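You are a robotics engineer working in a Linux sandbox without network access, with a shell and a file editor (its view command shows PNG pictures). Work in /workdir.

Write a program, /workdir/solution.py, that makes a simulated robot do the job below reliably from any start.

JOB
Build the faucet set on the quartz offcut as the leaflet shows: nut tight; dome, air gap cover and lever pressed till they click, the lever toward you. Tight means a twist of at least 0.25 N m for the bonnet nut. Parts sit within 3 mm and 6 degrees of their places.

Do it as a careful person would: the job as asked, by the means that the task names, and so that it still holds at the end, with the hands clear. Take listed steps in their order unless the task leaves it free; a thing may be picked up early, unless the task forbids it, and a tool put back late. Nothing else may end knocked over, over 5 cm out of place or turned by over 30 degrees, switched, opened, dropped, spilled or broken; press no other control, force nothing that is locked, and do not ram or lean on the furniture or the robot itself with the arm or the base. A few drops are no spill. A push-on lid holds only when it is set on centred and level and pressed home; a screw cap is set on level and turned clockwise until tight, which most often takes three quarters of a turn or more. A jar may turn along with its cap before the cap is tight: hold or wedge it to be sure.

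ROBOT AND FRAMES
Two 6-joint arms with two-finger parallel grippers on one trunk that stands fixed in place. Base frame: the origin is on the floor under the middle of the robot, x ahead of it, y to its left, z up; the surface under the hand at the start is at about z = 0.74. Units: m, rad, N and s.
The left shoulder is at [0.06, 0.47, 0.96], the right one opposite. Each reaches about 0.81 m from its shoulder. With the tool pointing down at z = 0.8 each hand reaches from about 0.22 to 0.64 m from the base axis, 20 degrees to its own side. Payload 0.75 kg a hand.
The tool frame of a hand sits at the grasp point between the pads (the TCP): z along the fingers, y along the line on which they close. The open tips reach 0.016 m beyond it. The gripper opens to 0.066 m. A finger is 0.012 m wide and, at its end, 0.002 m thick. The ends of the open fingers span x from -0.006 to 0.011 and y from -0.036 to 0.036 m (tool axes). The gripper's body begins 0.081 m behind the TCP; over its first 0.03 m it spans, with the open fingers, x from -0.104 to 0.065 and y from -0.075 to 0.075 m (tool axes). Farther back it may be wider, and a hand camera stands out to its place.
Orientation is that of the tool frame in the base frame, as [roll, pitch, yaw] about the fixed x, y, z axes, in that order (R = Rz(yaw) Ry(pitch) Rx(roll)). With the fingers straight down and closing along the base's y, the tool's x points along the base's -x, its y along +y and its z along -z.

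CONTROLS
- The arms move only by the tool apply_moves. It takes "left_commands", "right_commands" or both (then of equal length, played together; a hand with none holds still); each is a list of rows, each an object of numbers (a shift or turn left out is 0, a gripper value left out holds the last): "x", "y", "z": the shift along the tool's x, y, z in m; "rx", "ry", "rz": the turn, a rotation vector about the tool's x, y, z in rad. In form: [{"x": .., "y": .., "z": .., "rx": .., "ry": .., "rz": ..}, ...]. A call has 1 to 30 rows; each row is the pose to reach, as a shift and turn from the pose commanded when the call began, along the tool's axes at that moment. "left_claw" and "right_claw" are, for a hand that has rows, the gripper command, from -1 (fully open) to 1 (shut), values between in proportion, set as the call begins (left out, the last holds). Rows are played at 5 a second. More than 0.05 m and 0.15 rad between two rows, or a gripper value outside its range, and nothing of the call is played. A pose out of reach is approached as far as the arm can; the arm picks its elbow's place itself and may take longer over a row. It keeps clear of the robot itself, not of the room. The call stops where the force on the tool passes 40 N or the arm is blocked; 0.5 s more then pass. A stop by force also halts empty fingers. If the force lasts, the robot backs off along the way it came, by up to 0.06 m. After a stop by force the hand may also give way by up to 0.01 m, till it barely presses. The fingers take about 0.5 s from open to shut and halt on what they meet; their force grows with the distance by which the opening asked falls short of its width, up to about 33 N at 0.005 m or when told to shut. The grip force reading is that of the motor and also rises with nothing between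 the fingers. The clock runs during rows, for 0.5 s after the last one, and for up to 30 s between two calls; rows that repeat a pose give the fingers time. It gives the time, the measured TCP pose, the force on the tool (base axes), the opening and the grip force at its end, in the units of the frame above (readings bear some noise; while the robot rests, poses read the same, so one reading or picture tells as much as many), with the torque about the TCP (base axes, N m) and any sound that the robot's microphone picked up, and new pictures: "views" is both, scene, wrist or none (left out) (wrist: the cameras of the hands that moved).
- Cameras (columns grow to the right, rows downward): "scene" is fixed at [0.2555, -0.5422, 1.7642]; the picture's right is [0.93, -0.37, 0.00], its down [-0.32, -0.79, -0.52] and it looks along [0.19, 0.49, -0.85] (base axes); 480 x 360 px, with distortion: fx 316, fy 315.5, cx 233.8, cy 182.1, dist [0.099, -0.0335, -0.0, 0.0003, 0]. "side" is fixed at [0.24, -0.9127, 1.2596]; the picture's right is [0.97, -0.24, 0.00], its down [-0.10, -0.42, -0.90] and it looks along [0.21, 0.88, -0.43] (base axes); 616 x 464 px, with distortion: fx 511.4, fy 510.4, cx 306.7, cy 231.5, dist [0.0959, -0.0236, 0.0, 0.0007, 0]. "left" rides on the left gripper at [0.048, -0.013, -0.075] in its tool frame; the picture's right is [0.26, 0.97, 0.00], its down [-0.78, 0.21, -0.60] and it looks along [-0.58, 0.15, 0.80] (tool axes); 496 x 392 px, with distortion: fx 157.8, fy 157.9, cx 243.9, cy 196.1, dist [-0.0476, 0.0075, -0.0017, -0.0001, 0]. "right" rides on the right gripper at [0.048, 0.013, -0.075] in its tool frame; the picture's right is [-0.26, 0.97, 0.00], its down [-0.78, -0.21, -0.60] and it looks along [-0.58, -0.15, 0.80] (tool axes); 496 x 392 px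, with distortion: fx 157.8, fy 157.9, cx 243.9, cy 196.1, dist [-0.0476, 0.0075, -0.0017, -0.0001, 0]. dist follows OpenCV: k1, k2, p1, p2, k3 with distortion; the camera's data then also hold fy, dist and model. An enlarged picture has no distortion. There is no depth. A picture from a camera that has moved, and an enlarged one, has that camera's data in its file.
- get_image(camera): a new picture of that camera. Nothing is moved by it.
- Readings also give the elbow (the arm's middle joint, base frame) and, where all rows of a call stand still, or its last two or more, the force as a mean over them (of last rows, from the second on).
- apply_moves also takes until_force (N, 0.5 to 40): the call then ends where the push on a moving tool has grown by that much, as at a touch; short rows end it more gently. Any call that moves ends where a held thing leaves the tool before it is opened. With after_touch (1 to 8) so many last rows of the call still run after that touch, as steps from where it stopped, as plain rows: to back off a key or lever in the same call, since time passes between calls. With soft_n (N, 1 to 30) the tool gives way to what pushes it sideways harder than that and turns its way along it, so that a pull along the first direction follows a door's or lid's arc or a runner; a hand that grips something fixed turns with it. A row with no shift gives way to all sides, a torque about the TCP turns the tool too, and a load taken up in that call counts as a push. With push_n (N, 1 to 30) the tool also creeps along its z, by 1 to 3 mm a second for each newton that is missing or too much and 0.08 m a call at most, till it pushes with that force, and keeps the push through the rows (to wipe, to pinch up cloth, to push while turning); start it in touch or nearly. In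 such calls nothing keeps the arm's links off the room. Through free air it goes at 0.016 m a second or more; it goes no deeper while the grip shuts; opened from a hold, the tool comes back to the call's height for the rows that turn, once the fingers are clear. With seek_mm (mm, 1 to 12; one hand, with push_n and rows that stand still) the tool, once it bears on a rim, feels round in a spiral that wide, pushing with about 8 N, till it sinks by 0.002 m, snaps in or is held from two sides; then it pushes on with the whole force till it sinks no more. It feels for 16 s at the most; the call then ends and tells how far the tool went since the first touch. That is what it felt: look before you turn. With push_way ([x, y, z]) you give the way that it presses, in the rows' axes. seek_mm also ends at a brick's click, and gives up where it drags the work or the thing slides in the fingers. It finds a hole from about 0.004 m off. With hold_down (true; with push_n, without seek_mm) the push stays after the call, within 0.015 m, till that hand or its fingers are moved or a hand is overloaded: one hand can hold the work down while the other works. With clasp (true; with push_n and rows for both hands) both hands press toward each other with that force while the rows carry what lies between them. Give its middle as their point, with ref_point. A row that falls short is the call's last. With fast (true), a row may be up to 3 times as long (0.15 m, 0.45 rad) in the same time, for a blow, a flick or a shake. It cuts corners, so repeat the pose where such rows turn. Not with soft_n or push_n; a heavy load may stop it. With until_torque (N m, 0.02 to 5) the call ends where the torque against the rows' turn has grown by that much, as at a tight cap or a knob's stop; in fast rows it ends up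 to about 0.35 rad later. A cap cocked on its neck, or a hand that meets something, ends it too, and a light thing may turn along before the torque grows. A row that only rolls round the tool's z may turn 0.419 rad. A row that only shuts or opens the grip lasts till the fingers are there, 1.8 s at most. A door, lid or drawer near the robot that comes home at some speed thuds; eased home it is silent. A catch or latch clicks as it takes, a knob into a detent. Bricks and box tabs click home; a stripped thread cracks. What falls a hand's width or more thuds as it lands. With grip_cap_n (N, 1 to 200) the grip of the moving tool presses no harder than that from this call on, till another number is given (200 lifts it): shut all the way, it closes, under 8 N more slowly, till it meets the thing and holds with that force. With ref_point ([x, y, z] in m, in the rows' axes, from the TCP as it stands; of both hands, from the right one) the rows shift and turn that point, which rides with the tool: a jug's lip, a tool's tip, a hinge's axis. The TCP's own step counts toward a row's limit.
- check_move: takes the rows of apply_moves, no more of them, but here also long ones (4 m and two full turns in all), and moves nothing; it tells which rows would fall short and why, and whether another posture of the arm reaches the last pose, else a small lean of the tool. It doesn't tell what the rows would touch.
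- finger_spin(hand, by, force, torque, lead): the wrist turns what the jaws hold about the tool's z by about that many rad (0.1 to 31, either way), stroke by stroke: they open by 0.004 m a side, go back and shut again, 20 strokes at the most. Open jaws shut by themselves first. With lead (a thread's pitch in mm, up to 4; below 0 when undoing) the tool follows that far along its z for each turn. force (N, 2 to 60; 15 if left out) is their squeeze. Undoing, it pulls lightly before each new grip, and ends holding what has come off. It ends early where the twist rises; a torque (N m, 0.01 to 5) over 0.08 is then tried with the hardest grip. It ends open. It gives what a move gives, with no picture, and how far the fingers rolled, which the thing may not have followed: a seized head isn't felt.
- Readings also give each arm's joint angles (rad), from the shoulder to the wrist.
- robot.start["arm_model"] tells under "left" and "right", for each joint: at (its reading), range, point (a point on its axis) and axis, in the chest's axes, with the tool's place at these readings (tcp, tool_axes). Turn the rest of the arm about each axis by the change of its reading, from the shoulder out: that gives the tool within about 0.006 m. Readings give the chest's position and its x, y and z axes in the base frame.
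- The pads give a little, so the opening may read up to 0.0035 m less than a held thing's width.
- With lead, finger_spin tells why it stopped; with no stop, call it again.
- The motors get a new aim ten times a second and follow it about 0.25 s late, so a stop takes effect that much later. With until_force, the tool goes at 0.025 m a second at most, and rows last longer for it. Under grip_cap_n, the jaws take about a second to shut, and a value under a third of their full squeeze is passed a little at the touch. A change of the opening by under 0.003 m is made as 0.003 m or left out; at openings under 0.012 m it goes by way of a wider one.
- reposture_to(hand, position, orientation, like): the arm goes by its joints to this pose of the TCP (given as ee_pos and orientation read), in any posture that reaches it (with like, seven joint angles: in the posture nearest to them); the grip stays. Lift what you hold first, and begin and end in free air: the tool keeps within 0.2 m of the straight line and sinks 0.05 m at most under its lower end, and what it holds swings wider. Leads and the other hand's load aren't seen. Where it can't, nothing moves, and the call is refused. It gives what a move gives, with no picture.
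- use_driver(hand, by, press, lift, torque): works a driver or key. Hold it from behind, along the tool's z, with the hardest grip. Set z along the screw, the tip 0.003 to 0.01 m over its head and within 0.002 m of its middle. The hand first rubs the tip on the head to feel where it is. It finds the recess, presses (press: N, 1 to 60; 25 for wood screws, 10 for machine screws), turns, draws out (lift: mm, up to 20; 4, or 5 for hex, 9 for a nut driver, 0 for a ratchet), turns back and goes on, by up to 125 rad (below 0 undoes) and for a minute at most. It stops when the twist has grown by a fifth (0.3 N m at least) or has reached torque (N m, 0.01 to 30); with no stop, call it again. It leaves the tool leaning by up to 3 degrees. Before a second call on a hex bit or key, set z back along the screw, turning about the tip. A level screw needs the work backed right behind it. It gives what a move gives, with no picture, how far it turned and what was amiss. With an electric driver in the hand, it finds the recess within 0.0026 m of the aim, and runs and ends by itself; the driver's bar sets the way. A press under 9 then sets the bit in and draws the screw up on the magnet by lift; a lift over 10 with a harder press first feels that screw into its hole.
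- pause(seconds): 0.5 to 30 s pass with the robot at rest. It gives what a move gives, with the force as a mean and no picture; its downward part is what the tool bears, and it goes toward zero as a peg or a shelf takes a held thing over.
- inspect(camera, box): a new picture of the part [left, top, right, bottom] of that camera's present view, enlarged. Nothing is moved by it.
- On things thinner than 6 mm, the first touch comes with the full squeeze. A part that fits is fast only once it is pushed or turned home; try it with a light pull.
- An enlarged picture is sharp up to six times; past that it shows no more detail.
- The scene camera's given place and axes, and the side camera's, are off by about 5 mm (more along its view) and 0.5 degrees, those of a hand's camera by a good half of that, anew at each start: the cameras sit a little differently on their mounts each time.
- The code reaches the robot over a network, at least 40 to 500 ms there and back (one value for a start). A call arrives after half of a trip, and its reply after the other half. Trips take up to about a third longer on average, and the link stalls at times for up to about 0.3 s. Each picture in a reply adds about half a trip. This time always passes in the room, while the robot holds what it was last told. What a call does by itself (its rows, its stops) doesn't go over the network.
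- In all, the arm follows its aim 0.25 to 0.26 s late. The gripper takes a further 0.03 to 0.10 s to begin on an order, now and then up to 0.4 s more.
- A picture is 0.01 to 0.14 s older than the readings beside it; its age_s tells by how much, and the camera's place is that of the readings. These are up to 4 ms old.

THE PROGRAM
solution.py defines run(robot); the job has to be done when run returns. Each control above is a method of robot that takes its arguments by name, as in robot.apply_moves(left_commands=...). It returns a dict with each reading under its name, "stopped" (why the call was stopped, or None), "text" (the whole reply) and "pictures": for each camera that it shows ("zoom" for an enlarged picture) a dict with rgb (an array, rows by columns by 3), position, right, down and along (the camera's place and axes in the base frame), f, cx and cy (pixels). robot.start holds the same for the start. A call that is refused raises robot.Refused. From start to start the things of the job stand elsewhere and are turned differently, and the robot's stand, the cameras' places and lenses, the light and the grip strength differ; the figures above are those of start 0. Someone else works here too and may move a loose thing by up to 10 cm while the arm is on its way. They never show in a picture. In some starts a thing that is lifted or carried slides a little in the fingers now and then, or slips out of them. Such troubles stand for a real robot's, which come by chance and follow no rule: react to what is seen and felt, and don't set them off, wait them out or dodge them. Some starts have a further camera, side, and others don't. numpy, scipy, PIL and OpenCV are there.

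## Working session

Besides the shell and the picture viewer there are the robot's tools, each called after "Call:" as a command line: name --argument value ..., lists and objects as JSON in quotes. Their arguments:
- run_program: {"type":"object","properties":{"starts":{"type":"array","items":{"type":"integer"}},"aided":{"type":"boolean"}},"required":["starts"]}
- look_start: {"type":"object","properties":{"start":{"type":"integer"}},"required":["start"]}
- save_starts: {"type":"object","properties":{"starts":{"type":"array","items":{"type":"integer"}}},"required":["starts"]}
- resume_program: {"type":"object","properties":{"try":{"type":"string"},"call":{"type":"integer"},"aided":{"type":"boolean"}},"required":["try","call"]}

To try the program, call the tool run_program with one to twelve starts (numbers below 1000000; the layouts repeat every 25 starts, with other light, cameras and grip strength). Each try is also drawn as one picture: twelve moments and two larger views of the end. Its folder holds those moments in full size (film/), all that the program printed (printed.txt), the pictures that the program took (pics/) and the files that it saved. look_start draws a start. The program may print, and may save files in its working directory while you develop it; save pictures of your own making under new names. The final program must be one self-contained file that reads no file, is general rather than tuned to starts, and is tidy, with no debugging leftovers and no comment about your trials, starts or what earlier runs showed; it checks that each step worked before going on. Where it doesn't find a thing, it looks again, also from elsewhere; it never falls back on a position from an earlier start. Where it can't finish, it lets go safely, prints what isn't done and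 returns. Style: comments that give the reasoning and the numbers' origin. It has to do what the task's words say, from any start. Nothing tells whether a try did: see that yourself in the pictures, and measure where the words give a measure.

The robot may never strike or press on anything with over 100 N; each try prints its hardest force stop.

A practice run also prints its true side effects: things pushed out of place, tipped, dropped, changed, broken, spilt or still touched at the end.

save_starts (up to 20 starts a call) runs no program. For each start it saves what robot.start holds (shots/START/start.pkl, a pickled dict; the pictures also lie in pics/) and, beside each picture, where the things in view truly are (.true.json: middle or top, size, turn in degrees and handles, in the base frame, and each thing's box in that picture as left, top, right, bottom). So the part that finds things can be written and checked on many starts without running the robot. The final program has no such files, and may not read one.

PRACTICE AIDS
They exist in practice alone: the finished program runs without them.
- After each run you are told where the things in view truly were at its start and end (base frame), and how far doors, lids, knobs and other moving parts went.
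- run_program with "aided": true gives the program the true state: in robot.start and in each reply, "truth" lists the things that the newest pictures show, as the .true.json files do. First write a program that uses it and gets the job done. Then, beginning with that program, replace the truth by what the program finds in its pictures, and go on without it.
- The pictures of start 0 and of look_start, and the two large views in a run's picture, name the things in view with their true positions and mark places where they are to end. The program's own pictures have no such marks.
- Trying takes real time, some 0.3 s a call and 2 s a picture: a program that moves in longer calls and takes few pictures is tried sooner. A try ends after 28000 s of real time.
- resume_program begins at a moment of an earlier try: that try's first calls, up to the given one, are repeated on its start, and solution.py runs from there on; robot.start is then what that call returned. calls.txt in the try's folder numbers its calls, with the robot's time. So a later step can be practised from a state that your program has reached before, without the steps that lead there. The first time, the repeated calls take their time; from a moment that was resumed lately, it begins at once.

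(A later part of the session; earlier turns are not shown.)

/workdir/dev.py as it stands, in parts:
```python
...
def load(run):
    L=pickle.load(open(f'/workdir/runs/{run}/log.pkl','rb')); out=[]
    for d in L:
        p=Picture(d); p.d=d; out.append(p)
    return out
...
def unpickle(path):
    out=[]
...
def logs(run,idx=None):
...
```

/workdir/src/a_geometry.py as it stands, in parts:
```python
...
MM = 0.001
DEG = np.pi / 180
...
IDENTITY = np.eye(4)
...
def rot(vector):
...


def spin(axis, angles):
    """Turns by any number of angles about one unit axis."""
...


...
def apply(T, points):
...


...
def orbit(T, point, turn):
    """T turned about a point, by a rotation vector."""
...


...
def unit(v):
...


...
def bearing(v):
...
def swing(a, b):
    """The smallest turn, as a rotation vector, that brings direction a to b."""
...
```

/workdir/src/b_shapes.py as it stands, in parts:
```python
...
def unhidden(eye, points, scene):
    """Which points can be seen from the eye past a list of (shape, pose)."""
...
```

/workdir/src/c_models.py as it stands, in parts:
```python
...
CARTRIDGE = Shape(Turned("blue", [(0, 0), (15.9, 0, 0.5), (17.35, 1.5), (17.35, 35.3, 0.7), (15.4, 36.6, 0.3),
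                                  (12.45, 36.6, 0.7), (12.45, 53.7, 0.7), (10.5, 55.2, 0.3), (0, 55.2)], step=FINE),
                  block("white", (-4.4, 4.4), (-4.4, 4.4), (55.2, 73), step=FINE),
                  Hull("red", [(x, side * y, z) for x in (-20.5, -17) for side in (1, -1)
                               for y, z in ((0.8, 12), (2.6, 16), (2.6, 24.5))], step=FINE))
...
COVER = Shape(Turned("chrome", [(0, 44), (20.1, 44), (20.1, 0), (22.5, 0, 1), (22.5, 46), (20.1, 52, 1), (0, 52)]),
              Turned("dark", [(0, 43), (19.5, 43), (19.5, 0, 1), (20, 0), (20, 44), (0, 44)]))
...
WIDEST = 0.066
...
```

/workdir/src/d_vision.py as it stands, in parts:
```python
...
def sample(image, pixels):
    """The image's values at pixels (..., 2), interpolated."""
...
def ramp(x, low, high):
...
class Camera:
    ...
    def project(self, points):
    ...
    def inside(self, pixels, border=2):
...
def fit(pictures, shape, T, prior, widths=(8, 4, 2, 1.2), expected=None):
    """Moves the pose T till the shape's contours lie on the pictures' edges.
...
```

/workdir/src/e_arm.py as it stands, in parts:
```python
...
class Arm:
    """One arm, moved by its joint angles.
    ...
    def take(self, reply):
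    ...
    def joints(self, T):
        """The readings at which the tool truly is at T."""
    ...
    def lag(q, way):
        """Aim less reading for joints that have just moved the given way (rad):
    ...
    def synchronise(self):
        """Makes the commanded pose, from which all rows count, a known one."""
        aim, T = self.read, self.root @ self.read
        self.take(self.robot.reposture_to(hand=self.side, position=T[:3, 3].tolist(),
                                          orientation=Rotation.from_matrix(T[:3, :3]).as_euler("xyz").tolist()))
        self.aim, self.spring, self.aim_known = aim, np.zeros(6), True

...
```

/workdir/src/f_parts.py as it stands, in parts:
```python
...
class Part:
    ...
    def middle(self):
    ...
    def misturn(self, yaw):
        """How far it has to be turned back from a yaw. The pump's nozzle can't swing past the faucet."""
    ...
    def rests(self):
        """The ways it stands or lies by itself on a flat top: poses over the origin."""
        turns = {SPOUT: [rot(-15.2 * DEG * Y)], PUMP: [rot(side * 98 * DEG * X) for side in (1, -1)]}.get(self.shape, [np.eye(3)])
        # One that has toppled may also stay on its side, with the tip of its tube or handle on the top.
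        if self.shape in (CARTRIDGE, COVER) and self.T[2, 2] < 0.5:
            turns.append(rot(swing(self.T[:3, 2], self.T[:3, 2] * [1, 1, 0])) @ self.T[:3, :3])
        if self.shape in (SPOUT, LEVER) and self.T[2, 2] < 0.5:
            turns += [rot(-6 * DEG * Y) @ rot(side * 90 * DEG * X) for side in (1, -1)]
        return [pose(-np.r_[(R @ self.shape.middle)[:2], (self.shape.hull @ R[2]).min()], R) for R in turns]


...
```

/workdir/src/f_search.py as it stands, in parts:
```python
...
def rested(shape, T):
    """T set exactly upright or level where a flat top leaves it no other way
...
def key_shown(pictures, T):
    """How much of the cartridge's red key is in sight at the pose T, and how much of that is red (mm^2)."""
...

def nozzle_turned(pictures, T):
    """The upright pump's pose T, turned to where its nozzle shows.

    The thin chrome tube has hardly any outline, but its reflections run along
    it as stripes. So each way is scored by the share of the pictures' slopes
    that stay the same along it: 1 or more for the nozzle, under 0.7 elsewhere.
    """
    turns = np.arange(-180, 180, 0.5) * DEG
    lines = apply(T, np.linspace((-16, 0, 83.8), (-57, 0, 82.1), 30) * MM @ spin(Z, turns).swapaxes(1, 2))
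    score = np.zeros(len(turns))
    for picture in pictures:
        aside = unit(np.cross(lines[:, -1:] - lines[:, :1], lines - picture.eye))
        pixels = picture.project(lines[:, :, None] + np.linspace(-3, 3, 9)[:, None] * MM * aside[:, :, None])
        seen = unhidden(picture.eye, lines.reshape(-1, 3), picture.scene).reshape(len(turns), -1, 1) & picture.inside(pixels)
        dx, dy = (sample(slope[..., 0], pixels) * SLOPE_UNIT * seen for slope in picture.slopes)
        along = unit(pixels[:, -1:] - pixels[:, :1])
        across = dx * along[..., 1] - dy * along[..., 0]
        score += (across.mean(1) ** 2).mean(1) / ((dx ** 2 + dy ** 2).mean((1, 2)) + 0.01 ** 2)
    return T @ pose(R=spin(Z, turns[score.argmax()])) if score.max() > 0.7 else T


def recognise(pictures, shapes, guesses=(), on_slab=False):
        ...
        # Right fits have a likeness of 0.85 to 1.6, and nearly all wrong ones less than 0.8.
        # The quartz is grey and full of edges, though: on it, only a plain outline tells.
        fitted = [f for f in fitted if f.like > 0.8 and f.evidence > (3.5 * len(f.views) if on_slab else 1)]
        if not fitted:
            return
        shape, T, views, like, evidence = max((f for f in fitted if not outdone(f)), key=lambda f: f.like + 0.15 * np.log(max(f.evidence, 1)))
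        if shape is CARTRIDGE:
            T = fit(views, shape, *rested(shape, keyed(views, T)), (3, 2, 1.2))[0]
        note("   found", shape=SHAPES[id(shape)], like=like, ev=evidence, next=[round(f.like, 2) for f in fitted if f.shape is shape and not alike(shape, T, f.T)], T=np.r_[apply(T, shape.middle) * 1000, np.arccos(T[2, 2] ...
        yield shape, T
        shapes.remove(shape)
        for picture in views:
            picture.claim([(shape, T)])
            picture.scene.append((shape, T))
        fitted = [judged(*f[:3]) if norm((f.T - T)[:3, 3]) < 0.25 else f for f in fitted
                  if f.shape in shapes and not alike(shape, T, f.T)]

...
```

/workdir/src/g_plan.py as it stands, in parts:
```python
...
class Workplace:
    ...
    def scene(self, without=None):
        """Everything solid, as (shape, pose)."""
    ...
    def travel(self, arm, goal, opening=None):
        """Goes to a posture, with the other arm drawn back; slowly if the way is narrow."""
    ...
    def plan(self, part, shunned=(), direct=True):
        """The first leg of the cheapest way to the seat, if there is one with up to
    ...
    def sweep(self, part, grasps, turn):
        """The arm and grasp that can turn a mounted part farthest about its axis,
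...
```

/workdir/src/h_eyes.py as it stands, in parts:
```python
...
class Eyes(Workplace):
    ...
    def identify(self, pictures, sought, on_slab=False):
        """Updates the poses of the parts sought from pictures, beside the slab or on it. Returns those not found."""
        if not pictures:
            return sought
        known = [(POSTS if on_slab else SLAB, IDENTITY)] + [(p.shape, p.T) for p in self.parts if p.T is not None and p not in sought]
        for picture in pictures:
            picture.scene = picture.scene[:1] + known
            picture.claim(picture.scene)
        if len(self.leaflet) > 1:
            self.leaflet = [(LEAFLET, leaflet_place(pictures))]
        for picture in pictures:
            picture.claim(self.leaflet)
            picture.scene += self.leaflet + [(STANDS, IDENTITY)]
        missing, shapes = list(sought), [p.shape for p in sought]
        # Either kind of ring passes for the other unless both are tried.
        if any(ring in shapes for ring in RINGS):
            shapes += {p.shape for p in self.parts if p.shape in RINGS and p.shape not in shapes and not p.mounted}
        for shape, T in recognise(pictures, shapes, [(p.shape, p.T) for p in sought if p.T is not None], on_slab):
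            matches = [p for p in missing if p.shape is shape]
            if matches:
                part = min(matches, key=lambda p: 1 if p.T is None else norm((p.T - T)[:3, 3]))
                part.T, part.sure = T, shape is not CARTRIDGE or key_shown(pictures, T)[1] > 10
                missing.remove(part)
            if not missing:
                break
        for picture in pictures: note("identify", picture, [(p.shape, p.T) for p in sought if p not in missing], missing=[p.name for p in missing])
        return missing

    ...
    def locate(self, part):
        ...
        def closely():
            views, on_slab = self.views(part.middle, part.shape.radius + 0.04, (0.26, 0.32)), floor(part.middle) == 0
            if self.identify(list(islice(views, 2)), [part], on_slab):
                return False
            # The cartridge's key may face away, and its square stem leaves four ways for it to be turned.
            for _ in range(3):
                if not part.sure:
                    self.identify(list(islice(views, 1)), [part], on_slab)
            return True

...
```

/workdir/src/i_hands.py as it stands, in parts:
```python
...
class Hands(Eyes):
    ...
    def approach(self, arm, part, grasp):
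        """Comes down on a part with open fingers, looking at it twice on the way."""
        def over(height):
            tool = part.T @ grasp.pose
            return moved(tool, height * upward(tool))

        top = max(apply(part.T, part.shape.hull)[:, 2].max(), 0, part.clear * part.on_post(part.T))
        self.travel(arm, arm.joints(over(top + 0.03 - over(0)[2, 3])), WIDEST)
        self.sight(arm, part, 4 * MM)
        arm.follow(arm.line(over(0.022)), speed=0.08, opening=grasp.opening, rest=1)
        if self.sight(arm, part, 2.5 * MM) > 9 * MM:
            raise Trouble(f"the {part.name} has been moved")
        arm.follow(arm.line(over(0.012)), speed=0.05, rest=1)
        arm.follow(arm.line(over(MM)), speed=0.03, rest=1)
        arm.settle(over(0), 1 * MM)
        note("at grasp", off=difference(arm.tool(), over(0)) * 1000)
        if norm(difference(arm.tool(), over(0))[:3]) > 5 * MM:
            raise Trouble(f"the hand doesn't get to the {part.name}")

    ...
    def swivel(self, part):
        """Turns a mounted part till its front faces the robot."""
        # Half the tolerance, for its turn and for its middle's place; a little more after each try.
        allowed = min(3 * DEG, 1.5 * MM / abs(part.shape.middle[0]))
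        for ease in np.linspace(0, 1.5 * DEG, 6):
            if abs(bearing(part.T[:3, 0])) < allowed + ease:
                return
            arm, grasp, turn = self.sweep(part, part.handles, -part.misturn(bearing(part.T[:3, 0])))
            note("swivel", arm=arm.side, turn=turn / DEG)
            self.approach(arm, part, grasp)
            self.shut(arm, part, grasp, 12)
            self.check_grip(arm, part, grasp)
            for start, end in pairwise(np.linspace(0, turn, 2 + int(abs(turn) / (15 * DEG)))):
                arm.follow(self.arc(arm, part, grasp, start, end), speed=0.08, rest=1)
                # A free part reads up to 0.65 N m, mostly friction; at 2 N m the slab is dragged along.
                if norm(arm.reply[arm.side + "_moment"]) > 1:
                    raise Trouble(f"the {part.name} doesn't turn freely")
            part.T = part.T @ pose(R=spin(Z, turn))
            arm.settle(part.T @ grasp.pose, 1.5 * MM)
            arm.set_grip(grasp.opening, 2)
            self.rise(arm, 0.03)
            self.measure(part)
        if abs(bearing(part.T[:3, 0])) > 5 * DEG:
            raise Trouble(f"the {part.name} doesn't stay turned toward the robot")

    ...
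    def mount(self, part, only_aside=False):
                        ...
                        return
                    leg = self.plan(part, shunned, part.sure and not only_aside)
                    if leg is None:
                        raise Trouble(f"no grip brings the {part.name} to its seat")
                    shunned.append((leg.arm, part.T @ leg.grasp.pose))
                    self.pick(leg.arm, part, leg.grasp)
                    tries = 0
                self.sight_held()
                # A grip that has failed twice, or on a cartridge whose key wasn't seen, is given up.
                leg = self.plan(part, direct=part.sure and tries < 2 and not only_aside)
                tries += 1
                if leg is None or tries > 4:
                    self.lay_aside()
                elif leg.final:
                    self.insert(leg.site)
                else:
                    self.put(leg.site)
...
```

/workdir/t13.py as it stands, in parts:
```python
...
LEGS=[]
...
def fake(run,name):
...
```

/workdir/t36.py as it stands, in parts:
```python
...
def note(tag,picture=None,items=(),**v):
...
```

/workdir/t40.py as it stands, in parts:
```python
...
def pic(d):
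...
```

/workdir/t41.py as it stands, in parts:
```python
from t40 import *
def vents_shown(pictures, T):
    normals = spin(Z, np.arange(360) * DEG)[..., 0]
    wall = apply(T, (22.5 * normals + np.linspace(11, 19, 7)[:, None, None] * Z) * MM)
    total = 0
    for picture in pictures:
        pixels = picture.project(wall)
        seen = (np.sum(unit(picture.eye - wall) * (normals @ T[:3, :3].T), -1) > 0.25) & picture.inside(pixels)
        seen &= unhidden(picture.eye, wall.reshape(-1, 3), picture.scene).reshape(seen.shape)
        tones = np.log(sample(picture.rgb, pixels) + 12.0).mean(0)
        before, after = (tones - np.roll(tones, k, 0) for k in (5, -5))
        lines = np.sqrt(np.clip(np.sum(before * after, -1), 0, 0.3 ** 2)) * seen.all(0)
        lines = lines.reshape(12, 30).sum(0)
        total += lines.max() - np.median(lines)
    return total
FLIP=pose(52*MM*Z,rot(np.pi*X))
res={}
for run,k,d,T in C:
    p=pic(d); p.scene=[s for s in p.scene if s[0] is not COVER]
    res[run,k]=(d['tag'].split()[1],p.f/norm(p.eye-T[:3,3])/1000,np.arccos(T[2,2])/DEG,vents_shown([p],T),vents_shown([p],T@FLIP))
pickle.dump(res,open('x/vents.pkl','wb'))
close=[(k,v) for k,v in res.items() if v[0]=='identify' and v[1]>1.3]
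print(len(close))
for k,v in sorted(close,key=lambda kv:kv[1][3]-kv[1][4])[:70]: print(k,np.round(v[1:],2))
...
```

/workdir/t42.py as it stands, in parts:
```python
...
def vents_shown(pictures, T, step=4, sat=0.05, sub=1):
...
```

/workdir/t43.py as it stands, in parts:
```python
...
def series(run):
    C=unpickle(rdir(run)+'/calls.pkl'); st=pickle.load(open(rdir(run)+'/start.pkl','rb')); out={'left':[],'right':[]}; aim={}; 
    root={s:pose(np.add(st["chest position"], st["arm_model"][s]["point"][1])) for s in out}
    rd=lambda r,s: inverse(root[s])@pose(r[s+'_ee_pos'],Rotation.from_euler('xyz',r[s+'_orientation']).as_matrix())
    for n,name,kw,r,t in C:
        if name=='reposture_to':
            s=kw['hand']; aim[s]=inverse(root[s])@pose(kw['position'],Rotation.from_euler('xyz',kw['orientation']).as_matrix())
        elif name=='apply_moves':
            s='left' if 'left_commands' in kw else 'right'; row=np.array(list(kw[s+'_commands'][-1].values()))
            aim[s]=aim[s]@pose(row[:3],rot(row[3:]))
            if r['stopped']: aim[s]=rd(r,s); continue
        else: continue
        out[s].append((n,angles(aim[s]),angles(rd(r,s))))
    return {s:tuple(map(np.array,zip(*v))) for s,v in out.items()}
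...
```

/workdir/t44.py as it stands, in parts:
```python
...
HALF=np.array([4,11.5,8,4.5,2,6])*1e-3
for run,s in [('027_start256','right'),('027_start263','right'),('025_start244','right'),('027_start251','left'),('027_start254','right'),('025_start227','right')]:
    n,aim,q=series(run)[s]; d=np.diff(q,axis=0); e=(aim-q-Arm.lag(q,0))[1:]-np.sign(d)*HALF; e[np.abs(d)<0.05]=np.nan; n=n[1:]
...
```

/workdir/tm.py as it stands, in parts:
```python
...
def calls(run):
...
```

```bash
cd /workdir; cat > t45.py <<'EOF'
from t43 import *
import re, collections
cnt=collections.Counter()
for run in sorted(glob.glob('runs/027*')):
    for n,name,kw,r,t in unpickle(run+'/calls.pkl'):
        for l in r['text'].split('\n'):
            if not l.startswith(('left','right','clock','chest')): cnt[re.sub(r'[-\d.]+','#',l)[:200]]+=1
for k,v in cnt.most_common(): print(v,k)
HALF=np.array([4,11.5,8,4.5,2,6])*1e-3
n,aim,q=series('027_start256')['right']; d=np.diff(q,axis=0); e=(aim-q-Arm.lag(q,0))[1:]-np.sign(d)*HALF; e[np.abs(d)<0.03]=np.nan
for k in range(len(e)):
    if 320<n[k+1]<620 and np.isfinite(e[k]).sum()>1: print(n[k+1],q[k+1].round(2),(e[k]*1000).round(0))
EOF
timeout 300 python t45.py 2>&1 | grep -v Warn; grep CHECK runs/027_start256/notes.txt | cut -c1-40
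```

```text
2283 # times; it has an f, cx and cy of its own
939 stops so far: #, the hardest at # N
32 heard: snap
2 stopped in row # (left hand): the force on the tool passed its limit at # N (the readings are from after the stop); the commanded pose is now the measured one
1 stopped in row # (right hand): the held thing left the tool; the commanded pose is now the measured one
1 stopped in row # (right hand): the force on the tool passed its limit at # N (the readings are from after the stop); the commanded pose is now the measured one
329 [0.73 0.65 0.99 0.01 1.51 0.94] [-8. -7.  9. nan nan  1.]
331 [ 1.1   0.08  2.05 -0.75  0.64  1.27] [-1.  2.  1.  6. -7. -8.]
333 [ 0.02 -0.45  1.95 -0.01  1.5   0.01] [-15.   3.   1.   5.   0. -13.]
502 [ 0.34  0.51  1.25 -0.08  1.43 -0.02] [ 1.  4. -7.  2.  6.  3.]
504 [-0.01 -0.05  2.23  0.66  0.66 -1.4 ] [ -6.  -0.   6.  12.  -6. -10.]
506 [ 0.69  0.48  1.9  -1.02  0.92  2.12] [ 2.  1. -3. -4.  4.  3.]
508 [ 0.7   0.59  1.92 -1.13  0.86  2.31] [nan -0. nan -3.  6.  2.]
515 [ 0.7   0.56  1.94 -1.12  0.85  2.26] [ nan   1.  nan -13.  -1.   5.]
517 [ 0.94  0.77  0.9  -0.45  0.74  0.58] [ 2.  4. -7. -1.  2. -2.]
520 [ 0.94  0.79  0.93 -0.46  0.72  0.59] [ nan  nan -14.  nan   8.  -7.]
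526 [ 0.94  0.81  0.97 -0.5   0.66  0.64] [ nan  nan  nan  13.  13. -10.]
533 [ 0.95  0.79  0.9  -0.47  0.77  0.61] [nan nan  6. -8. -5.  4.]
534 [ 1.06  0.52  1.25 -0.82  0.78  1.1 ] [-0. -4.  6. -9. nan  5.]
536 [ 0.62  0.57  1.16  0.67  0.82 -1.09] [  2.  11. -22.  -2.  11.   9.]
538 [ 0.01 -0.47  1.96 -0.    1.5   0.01] [ -5.  20. -12.   2.  -1.  -5.]
558 [ 0.48  0.62  1.04 -0.06  1.19  0.76] [-10.   3.  -5.   3.   0.  -4.]
560 [ 0.22  0.68  1.08  0.53  1.25 -2.29] [ -8.   9. -23.  -1.   8.   2.]
562 [ 0.55  0.7   1.38 -0.05  0.66 -0.04] [ -6.  nan -12.  -3.   4.   4.]
564 [ 0.55  0.74  1.4  -0.03  0.57 -0.07] [nan  3. nan nan  4. nan]
577 [ 0.55  0.73  1.39 -0.03  0.59 -0.07] [nan -4. nan nan  8. nan]
579 [ 0.85  0.74  1.43  0.33  1.09 -2.05] [ -8.  nan -19.  -2.  12.   5.]
581 [ 0.85  0.79  1.41  0.33  1.05 -2.07] [nan  3. nan nan  5. nan]
584 [ 0.85  0.72  1.41  0.32  1.11 -2.04] [nan  2. nan nan  6. -2.]
585 [0.97 0.62 1.07 0.   1.46 0.94] [ -9.   3. -10.   5.   6.  -2.]
587 [ 1.35  0.09  2.08 -0.78  0.61  1.31] [-15.  -1.   2.   1.  -6.  -9.]
589 [ 0.   -0.46  1.96  0.    1.5  -0.01] [ -3.  17. -15.  -5.   7.   6.]
[69] CHECKPOINT ready clock=138.10 cpu=8
[106] CHECKPOINT done0 clock=226.90 cpu=
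[140] CHECKPOINT done1 clock=284.40 cpu=
[219] CHECKPOINT done2 clock=411.90 cpu=
[248] CHECKPOINT done3 clock=461.10 cpu=
[327] CHECKPOINT done4 clock=608.20 cpu=
[500] CHECKPOINT done5 clock=999.00 cpu=
[556] CHECKPOINT done6 clock=1091.90 cpu
[640] CHECKPOINT done7 clock=1242.80 cpu
[730] CHECKPOINT done8 clock=1401.60 cpu
[1251] CHECKPOINT done9r clock=2205.20 c
[1255] CHECKPOINT done2r clock=2214.00 c
[1259] CHECKPOINT done9r clock=2223.10 c
```

```bash
cd /workdir; for r in runs/027*; do echo "== $r"; grep -E "mounted (soap|lever|cart|spout)|swivel" $r/notes.txt | sed -E 's/#[0-9]+ //; s/ev=.*T=\[.* ([-0-9.]+) *\]/\1/; s/mounted //; s/arm=//' | uniq | tr '\n' ';' | sed -E 's/\[[0-9]+\] //g'; echo; done; awk -F'[][]' '$2>=100 && $2<=330' runs/027_start251/notes.txt | cut -c1-190 | grep -v "down z"
```

```text
== runs/027_start251
spout 72.3;swivel right turn=-72.26;spout -0.2;spout -0.2;cartridge -1.9;lever -0.6;lever -1.8;soap pump 101.6;swivel right turn=-101.58;soap pump -2.6;spout -2.2;swivel right turn=2.23;spout -1.;soap pump -3.2;swivel right turn=3.20;soap pump 3.4;swivel right turn=-3.37;soap pump -0.3;
== runs/027_start253
spout 12.1;swivel right turn=-12.14;spout 0.1;cartridge 2.6;spout -2.7;swivel left turn=2.67;spout 0.3;lever 0.8;lever 1.9;soap pump 80.8;swivel right turn=-80.80;soap pump -3.3;swivel right turn=3.30;soap pump 1.4;spout 0.4;soap pump 1.8;
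== runs/027_start254
spout -117.;swivel right turn=92.59;spout -26.7;swivel left turn=26.66;spout -0.2;cartridge -2.9;lever 0.1;lever 0.2;soap pump 107.5;swivel right turn=-107.46;soap pump -2.1;spout -1.6;swivel left turn=1.62;spout 0.1;soap pump -2.6;
== runs/027_start256
spout -118.7;swivel left turn=103.82;spout -18.4;swivel left turn=18.35;spout -0.1;cartridge -2.1;lever -0.5;spout -1.6;swivel left turn=1.62;spout 0.1;soap pump 104.2;swivel right turn=-104.21;spout 0.;soap pump 104.3;swivel right turn=-104.29;soap pump -6.7;swivel right turn=6.72;soap pump 8.2;swivel right turn=-8.25;soap pump -5.9;swivel right turn=5.94;spout -0.3;soap pump -6.7;swivel right turn=6.65;soap pump 9.5;swivel right turn=-9.46;soap pump -8.6;swivel right turn=8.58;soap pump 8.5;swivel right turn=-8.56;soap pump -6.6;swivel right turn=6.57;soap pump -0.3;spout -0.1;soap pump 0.;
== runs/027_start260
spout -0.2;cartridge -1.3;lever -0.5;lever 0.6;soap pump 97.5;swivel right turn=-97.47;soap pump -1.;spout -1.5;swivel left turn=1.54;spout -0.1;soap pump -1.;
== runs/027_start261
spout 30.;swivel right turn=-30.05;spout 0.1;cartridge 1.;spout -2.2;swivel right turn=2.17;spout 0.;lever -0.2;lever -0.8;soap pump -147.;swivel right turn=-212.97;soap pump 2.1;spout 0.4;soap pump 2.3;
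== runs/027_start263
spout -1.6;swivel left turn=1.59;spout 0.;cartridge 0.3;lever -3.6;lever 0.9;spout -2.9;swivel left turn=2.93;spout 0.2;spout 0.7;spout 0.1;spout 0.;
== runs/027_start266
spout 70.3;swivel right turn=-70.27;spout -0.7;cartridge -0.4;lever -1.7;lever -0.6;soap pump 95.6;swivel right turn=-95.57;soap pump -1.1;spout -1.6;swivel right turn=1.65;spout -0.3;soap pump -0.2;
== runs/027_start269
spout -119.5;swivel right turn=94.64;spout -25.4;swivel left turn=25.44;spout -0.8;cartridge 0.3;lever 2.8;lever -0.1;soap pump 105.5;swivel right turn=-105.50;soap pump -2.9;spout -1.9;swivel left turn=1.90;spout 0.2;soap pump -3.9;swivel right turn=3.90;soap pump -1.4;
== runs/027_start272
spout 0.9;cartridge 2.5;lever 2.4;lever 0.8;soap pump 97.1;swivel right turn=-97.07;soap pump -3.2;spout -2.1;swivel left turn=2.07;spout 0.;soap pump -4.9;swivel right turn=4.87;soap pump 1.4;
== runs/027_start274
spout 0.4;cartridge 0.;lever -0.1;lever -0.2;soap pump 96.2;swivel right turn=-96.20;soap pump -3.5;swivel right turn=3.53;soap pump 2.5;spout -1.8;swivel right turn=1.79;spout -0.3;soap pump 2.1;
[100] #41 seat base ring ev=26.79 slab=[-0.7  0.2  0.1 -0.9  0.1  3.8]
[102] #42 seat base ring ev=23.62 slab=[-0.6 -0.   0.2 -3.  -0.4  3. ]
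[102] #43 mounted base ring ev=14.55 like=0.83 T=[ -0.4   0.1   0.   -0.1   1.  -44.2]
[102] #44 mounted base ring ev=14.55 like=0.83 T=[ -0.4   0.1   0.   -0.1   1.  -44.2]
[102] CHECKPOINT done0 clock=239.20 cpu=90.87 MB=323
[107]    found shape=BEARING_RING like=1.58 ev=20.91 next=[] T=[-75.3 299.8 -46.4   0.8  -0. ]
[107] #45 identify missing=[]
[107] #46 identify missing=[]
[107]    plan legs=[(left  11 11 [-205.00 120.00] -119 0.90 0.10) (right  21 21 [0.00 0.00] -165 0.20 0.30)]
[109] #47 sight lower bearing ring ev=20.54 like=1.57 off=[  0.5   0.4  -1.4 -12.3 -20.6 -10.3]
[111] #48 sight lower bearing ring ev=20.97 like=1.56 off=[-0.2  0.4  0.4  1.6  6.2 -2.7]
[114] at grasp off=[-0.1 -0.7 -0.6 -2.1 -4.2 -0.4]
[115] gripped width=50.80 wanted=54.00 force=32.90
[117] #49 held lower bearing ring ev=21.30 off=[-0.2  0.1 -0.8 40.1 10.  -8.7] w=50.80
[117]    plan legs=[(left  11 12 [-205.00 120.00] -119 0.00 0.10) (right  21 21 [0.00 0.00] -165 0.20 0.30)]
[119] #50 held lower bearing ring ev=20.19 off=[-0.1  0.1  0.1  0.4 -2.3 -0.3] w=50.80
[121] put off=[ 0.8 -1.2  0.9 -7.5 -2.8  5.5]
[127]    found shape=BEARING_RING like=1.45 ev=21.61 next=[0.89] T=[-203.9  116.7  -64.9    0.4 -118.6]
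[127] #51 identify missing=[]
[127] #52 identify missing=[]
[127]    plan legs=[(right  21 21 [0.00 0.00] -105 0.30 0.40)]
[130] #53 sight lower bearing ring ev=20.85 like=1.42 off=[  1.9   1.   -1.1  -3.7 -23.3  -0.9]
[132] #54 sight lower bearing ring ev=1.66 like=0.05 off=[ 3.   3.4  0.5 22.8 -2.   2.2]
[132] TROUBLE what=the lower bearing ring isn't where it was
[138]    found shape=BEARING_RING like=1.37 ev=5.73 next=[] T=[-227.8   30.8  -66.8    0.8   -0. ]
[138] #55 identify missing=[]
[138] #56 identify missing=[]
[138] TROUBLE what=no grip brings the lower bearing ring to its seat
[144]    found shape=BEARING_RING like=1.49 ev=21.69 next=[] T=[-229.3   31.4  -64.1    1.1    4.7]
[144] #57 identify missing=[]
[144] #58 identify missing=[]
[144]    plan legs=[(right  20 21 [0.00 0.00] -75 0.30 0.40)]
[146] #59 sight lower bearing ring ev=19.25 like=1.43 off=[-0.2  0.9 -1.7 31.5 13.7 -1.8]
[148] #60 sight lower bearing ring ev=21.00 like=1.39 off=[ 0.2 -0.1  0.7 -6.4 -4.1 -1.9]
[151] at grasp off=[ 0.4  0.8  0.4  5.4 -0.4  2.2]
[152] gripped width=51.00 wanted=54.00 force=33.70
[154] #61 held lower bearing ring ev=20.15 off=[ 0.6 -0.5 -0.5  0.6  1.9 -0.2] w=51.00
[154]    plan legs=[(right  22 22 [0.00 0.00] -75 0.00 0.40)]
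[156] #62 held lower bearing ring ev=9.01 off=[ 0.2 -0.1 -0.5  2.3  1.5 -1.1] w=51.00
[156] #63 seat lower bearing ring ev=21.29 slab=[ 0.3 -0.3 -0.  -0.8  2.6 -1.7]
[160] settled off=[ 0.3  0.7  1.1  0.6 -1.5 -0.7]
[164] #64 held lower bearing ring ev=5.95 off=[ 0.1 -0.2  1.3 -5.8 12.8  2.3] w=51.10
[164] #65 seat lower bearing ring ev=20.92 slab=[-0.4 -0.  -0.   2.  -1.8  2.6]
[173] #66 seat lower bearing ring ev=18.65 slab=[ 0.6  0.1 -0.2  3.3 -1.6 -0.1]
[175] #67 seat lower bearing ring ev=19.54 slab=[-0.3  0.3 -0.1 -3.2 -0.2 -2.5]
[175] #68 mounted lower bearing ring ev=9.52 like=1.47 T=[  0.1  -0.9  11.   -0.3  -1.8 -75.3]
[175] #69 mounted lower bearing ring ev=9.52 like=1.47 T=[  0.1  -0.9  11.   -0.3  -1.8 -75.3]
[175] CHECKPOINT done1 clock=372.70 cpu=107.61 MB=323
[180]    found shape=SPOUT like=1.24 ev=23.69 next=[] T=[  71.7  333.2  -32.8   16.6 -117.1]
[180] #70 identify missing=[]
[180] #71 identify missing=[]
[180]    plan legs=[(left  30 26 [-228.00 33.00] -105 0.90 0.40) (right  46 44 [0.00 0.00] 0 0.60 0.70)]
[182] #72 sight spout ev=10.34 like=1.26 off=[ 1.5 -2.  -1.1  3.   0.6 -1.6]
[184] #73 sight spout ev=11.11 like=1.27 off=[ 0.  -0.1  0.2 -5.3 -2.9 -2.7]
[191] at grasp off=[ 0.8  0.3  2.1 -3.1  0.1 -6.8]
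[192] gripped width=53.10 wanted=54.00 force=32.80
[194] #74 held spout ev=10.84 off=[ 1.   0.4 -1.1 -7.9 -3.6 -0.3] w=53.10
[194]    plan legs=[(left  29 26 [-228.00 33.00] -105 0.00 0.50) (right  46 44 [0.00 0.00] 0 0.60 0.70)]
[196] #75 held spout ev=8.85 off=[ 0.3  0.2  0.7  1.2 13.2 18.1] w=53.10
[198] put off=[ 0.2  0.1 -0.  -4.4  2.9  6.8]
[204]    found shape=SPOUT like=1.14 ev=18.83 next=[0.97 0.82] T=[-207.4  120.1  -46.1   16.8 -102.2]
[204] #76 identify missing=[]
[204] #77 identify missing=[]
[204]    plan legs=[(right  43 44 [0.00 0.00] 0 0.90 0.70)]
[207] #78 sight spout ev=11.01 like=1.32 off=[ 2.   1.6  1.4 22.9  6.   4.7]
[209] #79 sight spout ev=11.65 like=1.35 off=[-0.1  0.4  0.4  0.9 -0.5  0.8]
[211] at grasp off=[ 0.2  0.7  0.5  4.1 -1.9  2.3]
[212] gripped width=51.70 wanted=54.00 force=33.10
[213]    -> stopped=stopped in row 8 (right hand): the held thing left the tool; the commanded pose is now the measured one heard=None
[213] TROUBLE what=stopped in row 8 (right hand): the held thing left the tool; the commanded pose is now the measured one
[220]    found shape=SPOUT like=1.06 ev=12.23 next=[] T=[-230.7  115.8  -55.8   91.7 -105.1]
[220] #80 identify missing=[]
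[220] #81 identify missing=[]
[220]    plan legs=[(right  9 90 [0.00 0.00] 75 1.30 3.10)]
[220]    plan legs=[(right  9 90 [0.00 0.00] 75 1.30 3.10)]
[223] #82 sight spout ev=6.28 like=1.20 off=[ 0.6  2.8  0.6 25.5  0.5 53.6]
[225] #83 sight spout ev=6.92 like=1.25 off=[ 0.1  0.2  0.4 10.  -6.4  0.3]
[228] at grasp off=[-0.1  1.1  0.2  3.  -0.9 -2.7]
[229] gripped width=52.80 wanted=54.00 force=33.20
[231] #84 held spout ev=8.07 off=[ 0.9 -0.3 -0.8 19.1  9.  -6.1] w=52.60
[231]    plan legs=[(right  8 90 [0.00 0.00] 75 0.00 3.20)]
[231]    plan legs=[(right  8 90 [0.00 0.00] 75 0.00 3.20)]
[234] #85 held spout ev=7.72 off=[ -0.6   0.4   0.9  15.8 -30.1  21. ] w=52.60
[234] #86 seat spout ev=4.74 slab=[ 0.8 -1.  -0.5  0.   7.5 -0.5]
[239] settled off=[-0.1 -0.5 -1.1  8.3 -0.3 -0.7]
[243] #87 held spout ev=7.86 off=[ -0.6  -0.1   1.8  26.1 -56.2   1.1] w=52.50
[243] #88 seat spout ev=9.64 slab=[-1.2  0.6 -0.4 -3.6  1.1 -1.5]
[249] press N=5.00 z=62.16 F=[-0.4  1.1  4.6] w=52.40
[250] press N=10.00 z=61.36 F=[-5.  -4.5 11. ] w=52.20
[251] press N=15.00 z=60.47 F=[-12.7  -9.6  18.4] w=51.90
[256] #89 seat spout ev=12.89 slab=[-0.2 -0.7  0.  -0.  -1.8  3.6]
[258] #90 seat spout ev=9.37 slab=[-0.4  0.6  0.5 -1.2 -1.   3. ]
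[258] #91 mounted spout ev=11.19 like=0.99 T=[ 2.   0.8 13.9  1.1 -1.4 72.3]
[258] #92 mounted spout ev=11.19 like=0.99 T=[ 2.   0.8 13.9  1.1 -1.4 72.3]
[258] swivel arm=right turn=-72.26
[260] #93 sight spout ev=6.84 like=0.90 off=[  0.6   0.3   0.6 -30.5 -14.4   0.2]
[262] #94 sight spout ev=6.19 like=0.87 off=[-0.   0.2  0.2  0.5 -7.8  2. ]
[267] at grasp off=[-0.7  0.3 -1.7 -0.5  6.9 -3.7]
[268] gripped width=20.70 wanted=20.00 force=10.20
[278] #95 seat spout ev=13.88 slab=[ 1.  -0.2  0.1  1.5 -0.4 -1.6]
[280] #96 seat spout ev=13.87 slab=[-0.7  0.3 -0.3 -0.9  0.2 -1.9]
[280] #97 mounted spout ev=12.72 like=0.88 T=[ 2.6  0.3 14.9  0.7 -1.5 -0.2]
[280] #98 mounted spout ev=12.72 like=0.88 T=[ 2.6  0.3 14.9  0.7 -1.5 -0.2]
[280] CHECKPOINT done2 clock=560.50 cpu=127.09 MB=323
[285]    found shape=BEARING_RING like=1.59 ev=19.56 next=[] T=[-75.2 384.6 -48.1   0.4  -0. ]
[285] #99 identify missing=[]
[285] #100 identify missing=[]
[285]    plan legs=[(left  11 11 [-205.00 120.00] 0 0.90 0.10) (right  29 29 [0.00 0.00] 14 0.20 0.20)]
[287] #101 sight upper bearing ring ev=19.87 like=1.58 off=[-0.9 -0.2 -0.3 -8.1  5.4  3.6]
[289] #102 sight upper bearing ring ev=21.05 like=1.48 off=[-0.2 -0.1  0.6  6.7  2.6 -5.2]
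[299] at grasp off=[-3.2 -2.3 -0.7  1.1  6.1 -3.9]
[300] gripped width=49.60 wanted=54.00 force=33.30
[300] TROUBLE what=the upper bearing ring isn't properly between the fingers
[306] #103 seat spout ev=13.29 slab=[ 0.3 -1.3 -0.4 -0.6 -0.1  1.2]
[308] #104 seat spout ev=13.28 slab=[-0.1  1.4 -0.4 -1.1  0.2 -1.5]
[308] #105 mounted spout ev=12.06 like=0.87 T=[ 2.1  0.1 15.1  0.7 -1.3 -0.2]
[308] #106 mounted spout ev=12.06 like=0.87 T=[ 2.1  0.1 15.1  0.7 -1.3 -0.2]
[313]    found shape=BEARING_RING like=1.39 ev=12.06 next=[] T=[-79.4 383.  -50.    5.7  -0.1]
[313] #107 identify missing=[]
[313] #108 identify missing=[]
[313]    plan legs=[(left  16 21 [-205.00 120.00] 29 1.10 0.30) (right  29 29 [0.00 0.00] 45 0.20 0.20)]
[315] #109 sight upper bearing ring ev=9.80 like=1.34 off=[  -0.6   -0.1    0.7  -28.3 -111.9  110.4]
[317] #110 sight upper bearing ring ev=20.59 like=1.56 off=[ -0.7  -0.3   0.3  15.1 -58.5  44.2]
[323] at grasp off=[-0.1 -0.8 -0.3  3.6 -0.7  2.3]
[324] gripped width=51.00 wanted=54.00 force=33.00
[326] #111 held upper bearing ring ev=22.13 off=[ 3.5 -0.6 -1.1 -9.9 -2.8  0.7] w=51.00
[326]    plan legs=[(left  9 21 [-205.00 120.00] 45 0.00 0.30) (right  29 29 [0.00 0.00] 59 0.20 0.20)]
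[328] #112 held upper bearing ring ev=20.03 off=[-0.  -0.   0.1 -1.  -1.9 -2.2] w=51.00
[330] put off=[-3.5 -4.9 -0.1 -4.8  0.2 -7.5]
```

```bash
cd /workdir; python - <<'EOF'
import re
def sub(f,a,b):
    s=open('src/'+f).read(); assert s.count(a)==1,(f,a,s.count(a)); open('src/'+f,'w').write(s.replace(a,b))
sub('f_search.py','''def nozzle_turned(''','''def vents_shown(pictures, T):
    """How many more of the air gap cover's twelve vents show at the pose T than end over end.

    Its outline is much the same either way, but the vents are thin lines 9 to
    21 mm from its mouth. Glints make lines too; those run on past the middle.
    """
    normals = spin(Z, np.arange(360) * DEG)[..., 0]
    heights = np.array([15, 26, 52 - 15])[:, None] + np.linspace(-3, 3, 5)
    wall = apply(T, (22.5 * normals + heights[..., None, None] * Z) * MM)
    count = 0
    for picture in pictures:
        pixels = picture.project(wall)
        seen = (np.sum(unit(picture.eye - wall) * (normals @ T[:3, :3].T), -1) > 0.25) & picture.inside(pixels)
        seen &= unhidden(picture.eye, wall.reshape(-1, 3), picture.scene).reshape(seen.shape)
        tones = np.log(sample(picture.rgb, pixels) + 12.0).mean(1)
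        lines = np.sqrt(np.maximum(np.sum((tones - np.roll(tones, 3, 1)) * (tones - np.roll(tones, -3, 1)), -1), 0))
        lines = ramp(lines[::2] - lines[1], 0.02, 0.15) * seen.all((0, 1))
        count += np.subtract(*lines.reshape(2, 12, 30).sum(1).max(1))
    return count


def nozzle_turned(''')
sub('f_search.py','''        note("   found"''','''        if shape is COVER and vents_shown(views, T) < -0.5:
            T = fit(views, shape, *rested(shape, T @ orbit(IDENTITY, shape.middle, np.pi * X)), (6, 4, 2, 1.2))[0]
        note("   found"''')
EOF
cat > t46.py <<'EOF'
from t40 import *
import itertools
print(COVER.middle)
R=[]
for (run,Tk),g in itertools.groupby([c for c in C if 'identify' in c[2]['tag']],key=lambda c:(c[0],c[3].tobytes())):
    g=list(g); T=g[0][3]; ps=[pic(c[2]) for c in g]
    for p in ps: p.scene=[s for s in p.scene if s[0] is not COVER]
    R.append((vents_shown(ps,T),run,g[0][1],len(g),round(np.arccos(T[2,2])/DEG),[round(float(vents_shown([p],T)),1) for p in ps]))
for r in sorted(r for r in R if r[2]>100)[:26]: print(r)
print(len(R))
for r in sorted(r for r in R if r[2]<100)[:8]: print(r)
EOF
timeout 500 python t46.py
```

```text
[0.    0.    0.026]
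(np.float64(-5.733711079319018), '027_start263', 212, 2, 88, [-2.9, -2.9])
(np.float64(-5.723980138901272), '027_start263', 226, 2, 89, [-2.7, -3.0])
(np.float64(-4.0), '027_start263', 340, 2, 5, [0.0, -4.0])
(np.float64(-3.93795472237863), '027_start263', 300, 2, 5, [0.0, -3.9])
(np.float64(-3.8678222793054378), '027_start263', 262, 2, 5, [0.0, -3.9])
(np.float64(2.690983366978868), '021_start215', 217, 2, 1, [0.0, 2.7])
(np.float64(2.863916302446755), '020_start178', 220, 2, 1, [0.0, 2.9])
(np.float64(3.3707303614117805), '025_start225', 235, 2, 0, [1.0, 2.4])
(np.float64(3.447510519646817), '021_start217', 247, 2, 0, [0.0, 3.4])
(np.float64(3.456757700363656), '027_start274', 221, 2, 0, [0.0, 3.5])
(np.float64(3.631494987768559), '020_start178', 226, 2, 1, [0.0, 3.6])
(np.float64(3.640967078686945), '021_start218', 223, 2, 1, [0.0, 3.6])
(np.float64(3.6945507277006473), '025_start237', 224, 2, 0, [0.0, 3.7])
(np.float64(3.694875791609631), '025_start225', 241, 2, 2, [0.0, 3.7])
(np.float64(3.705194591465349), '027_start254', 223, 2, 1, [0.0, 3.7])
(np.float64(3.7063009548750383), '021_start222', 251, 2, 1, [0.0, 3.7])
(np.float64(3.7100599720846352), '027_start269', 230, 2, 1, [0.0, 3.7])
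(np.float64(3.716215626086775), '020_start187', 238, 2, 1, [0.0, 3.7])
(np.float64(3.7168072385689506), '020_start186', 209, 2, 1, [0.0, 3.7])
(np.float64(3.740811408657322), '025_start233', 214, 2, 1, [0.0, 3.7])
(np.float64(3.745836654426446), '027_start254', 229, 2, 1, [0.0, 3.7])
(np.float64(3.746084013010913), '020_start187', 232, 2, 0, [0.0, 3.7])
(np.float64(3.776104141527153), '020_start191', 223, 2, 90, [0.2, 3.5])
(np.float64(3.784476655637124), '025_start239', 196, 2, 1, [0.0, 3.8])
(np.float64(3.793017566395382), '027_start256', 224, 2, 2, [0.0, 3.8])
(np.float64(3.807583169975442), '027_start272', 206, 2, 1, [0.0, 3.8])
120
(np.float64(-3.8434636791380687), '020_start185', 27, 3, 86, [-0.5, -1.9, -1.4])
(np.float64(1.194350355508751), '021_start223', 27, 4, 89, [0.0, -0.2, 0.9, 0.6])
(np.float64(1.9335596313754502), '020_start191', 25, 4, 88, [0.2, -0.1, 1.1, 0.8])
(np.float64(3.208635350497394), '025_start234', 25, 6, 1, [-0.2, 0.1, 0.9, 1.0, 1.5, 0.0])
(np.float64(4.093036707092866), '027_start266', 25, 4, 87, [0.4, 0.6, 1.3, 1.8])
(np.float64(4.524490809754511), '021_start215', 27, 3, 1, [1.0, 0.0, 3.5])
(np.float64(5.41562172533256), '025_start225', 27, 5, 2, [0.2, 2.2, 1.0, 1.0, 1.0])
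(np.float64(5.499738658449285), '020_start184', 25, 6, 1, [1.7, 0.2, 1.0, 1.0, 1.0, 0.6])
```

```bash
cd /workdir; python - <<'EOF'
def sub(f,a,b):
    s=open('src/'+f).read(); assert s.count(a)==1,(f,a,s.count(a)); open('src/'+f,'w').write(s.replace(a,b))
sub('f_search.py','vents_shown(views, T) < -0.5','vents_shown(views, T) < 0')
sub('f_search.py','''def nozzle_turned(''','''def unmistakable(pictures, shape, T):
    """Whether the pictures show the marks that tell the pose T from others with the same outline."""
    if shape is CARTRIDGE:
        return key_shown(pictures, T)[1] > 10
    # A close view from the side shows three to five vents.
    return shape is not COVER or vents_shown(pictures, T) > 1.5


def nozzle_turned(''')
sub('h_eyes.py','part.T, part.sure = T, shape is not CARTRIDGE or key_shown(pictures, T)[1] > 10','part.T, part.sure = T, unmistakable(pictures, shape, T)')
sub('h_eyes.py',"# The cartridge's key may face away, and its square stem leaves four ways for it to be turned.","# The cartridge's key may face away, and the cover's vents don't show from straight above.")
sub('i_hands.py',"or on a cartridge whose key wasn't seen, is given up","or on a part whose marks weren't seen, is given up")
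sub('f_parts.py','''        if self.shape in (CARTRIDGE, COVER) and self.T[2, 2] < 0.5:
            turns.append(rot(swing(self.T[:3, 2], self.T[:3, 2] * [1, 1, 0])) @ self.T[:3, :3])
''','''        if self.shape in (CARTRIDGE, COVER) and self.T[2, 2] < 0.5:
            turns.append(rot(swing(self.T[:3, 2], spin(Z, bearing(self.T[:3, 2])) @ X)) @ self.T[:3, :3])
''')
sub('e_arm.py','''        self.take(self.robot.reposture_to(hand=self.side, position=T[:3, 3].tolist(),
                                          orientation=Rotation.from_matrix(T[:3, :3]).as_euler("xyz").tolist()))
''','''        self.take(self.robot.reposture_to(hand=self.side, position=T[:3, 3].tolist(), like=self.reply[self.side + "_joint angles"],
                                          orientation=Rotation.from_matrix(T[:3, :3]).as_euler("xyz").tolist()))
''')
sub('i_hands.py','''        self.travel(arm, arm.joints(over(top + 0.03 - over(0)[2, 3])), WIDEST)
''','''        # The sum of the rows sent strays from the commanded pose by some mm in a hundred calls.
        arm.aim_known = False
        self.travel(arm, arm.joints(over(top + 0.03 - over(0)[2, 3])), WIDEST)
''')
sub('i_hands.py','''        allowed = min(3 * DEG, 1.5 * MM / abs(part.shape.middle[0]))
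''','''        allowed, turn = min(3 * DEG, 1.5 * MM / abs(part.shape.middle[0])), 0
''')
sub('i_hands.py','''            arm, grasp, turn = self.sweep(part, part.handles, -part.misturn(bearing(part.T[:3, 0])))
''','''            # A round head rolls a few degrees farther than the fingers turn, so an overshoot is taken back by half.
            wanted = -part.misturn(bearing(part.T[:3, 0]))
            arm, grasp, turn = self.sweep(part, part.handles, wanted / 2 if wanted * turn < 0 else wanted)
''')
EOF
grep -n -A8 "^def swing" src/a_geometry.py; cat > t47.py <<'EOF'
from t13 import *
print(type(pickle.load(open('runs/027_start263/start.pkl','rb'))['left_joint angles']))
w=fake('027_start263','done7'); p=w.parts[8]
# re-identify the flipped cases
for idx in (212,213),(226,227),(262,263),(300,301),(340,341):
    L=logs('027_start263',idx); ps=list(L.values())
    for q in ps: q.scene=q.scene[:1]
    p.T=None; w.identify(ps,[p]); print(idx,(p.middle*1000).round(),p.T[:3,2].round(2),p.sure)
    LEGS.clear(); t=time.time(); leg=w.plan(p); print('    ',f'{time.time()-t:.0f}s',[(l[0][0],l[1][:1],l[2],l[3],l[4],float(l[6]),float(l[7])) for l in LEGS[-1]] if leg else None)
EOF
timeout 500 python t47.py; cat x/r12.py
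```

```text
87:def swing(a, b):
88-    """The smallest turn, as a rotation vector, that brings direction a to b."""
89-    axis = np.cross(a, b)
90-    if norm(axis) < 1e-9:
91-        return np.pi * unit(np.cross(a, [0.6, 0.8, 0.1])) * (np.dot(a, b) < 0)
92-    return unit(axis) * np.arctan2(norm(axis), np.dot(a, b))
93-
94-
95-def angle_between(a, b):
<class 'list'>
(212, 213) [-207.   73.  -44.] [ 0.97  0.25 -0.01] True
     1s [('l', '', 45, 44, [0.0, 95.0], 0.5, 0.8)]
(226, 227) [-206.   75.  -45.] [ 0.97  0.25 -0.01] True
     1s [('l', '', 46, 44, [0.0, 95.0], 0.7, 0.8)]
(262, 263) [-205.   79.  -40.] [-0.   -0.03 -1.  ] True
     4s None
(300, 301) [-201.   83.  -41.] [-0.   -0.03 -1.  ] True
     4s None
(340, 341) [-199.   83.  -40.] [-0.   -0.03 -1.  ] True
     4s None
def run(robot):
    w = restore(Hands, robot, "025_start236", "ready"); replay_aims(w, "025_start236", 68)
    for a in w.arms: a.aim_known = True
    def tr(name):
        S = truth(w, "quartz")
        return [((c - S[0][0] + [0, 0, 9.5]).round(1), y, t) for c, y, t in truth(w, name)] if S else truth(w, name)
    for k, name, spot in (6, "dome", (-25, -48)), (0, "base ring", (28, 48)), (1, "bearing ring", (-30, -50)), (8, "gap cover", (-28, -52)), (5, "nut", (-25, -50)), (7, "lever", (20, -50)):
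        part = w.parts[k]
        try:
            w.locate(part); leg = w.plan(part); w.pick(leg.arm, part, leg.grasp); w.sight_held(); arm = leg.arm
            sites = np.array([pose(np.r_[spot, 88] * MM, spin(Z, y) @ (arm.tool() @ w.hold)[:3, :3]) for y in YAWS])
            q = arm.joints(sites @ inverse(w.hold)); w.travel(arm, q[awkwardness(q).argmin()])
            arm.set_grip(WIDEST, 3, may_stop=True); arm.set_grip(0, 4, may_stop=True)
            w.recover()
            note("DROPPED " + part.name, guess=None if part.T is None else part.middle * 1000)
            w.locate(part)
            note("LOCATED " + part.name, at=part.middle * 1000, tilt=np.arccos(part.T[2, 2]) / DEG, true=tr(name))
            if k < 2:
                w.mount(part)
            elif floor(part.middle) == 0:
                leg = w.plan(part, direct=False); w.pick(leg.arm, part, leg.grasp); w.sight_held(); w.put(leg.site)
            note("DONE " + part.name)
        except Exception as e:
            import traceback
            note("FAILED " + part.name, what=traceback.format_exc()[-400:], true=tr(name)); w.recover()
            if w.held: w.lay_aside()
    w.withdraw()
```

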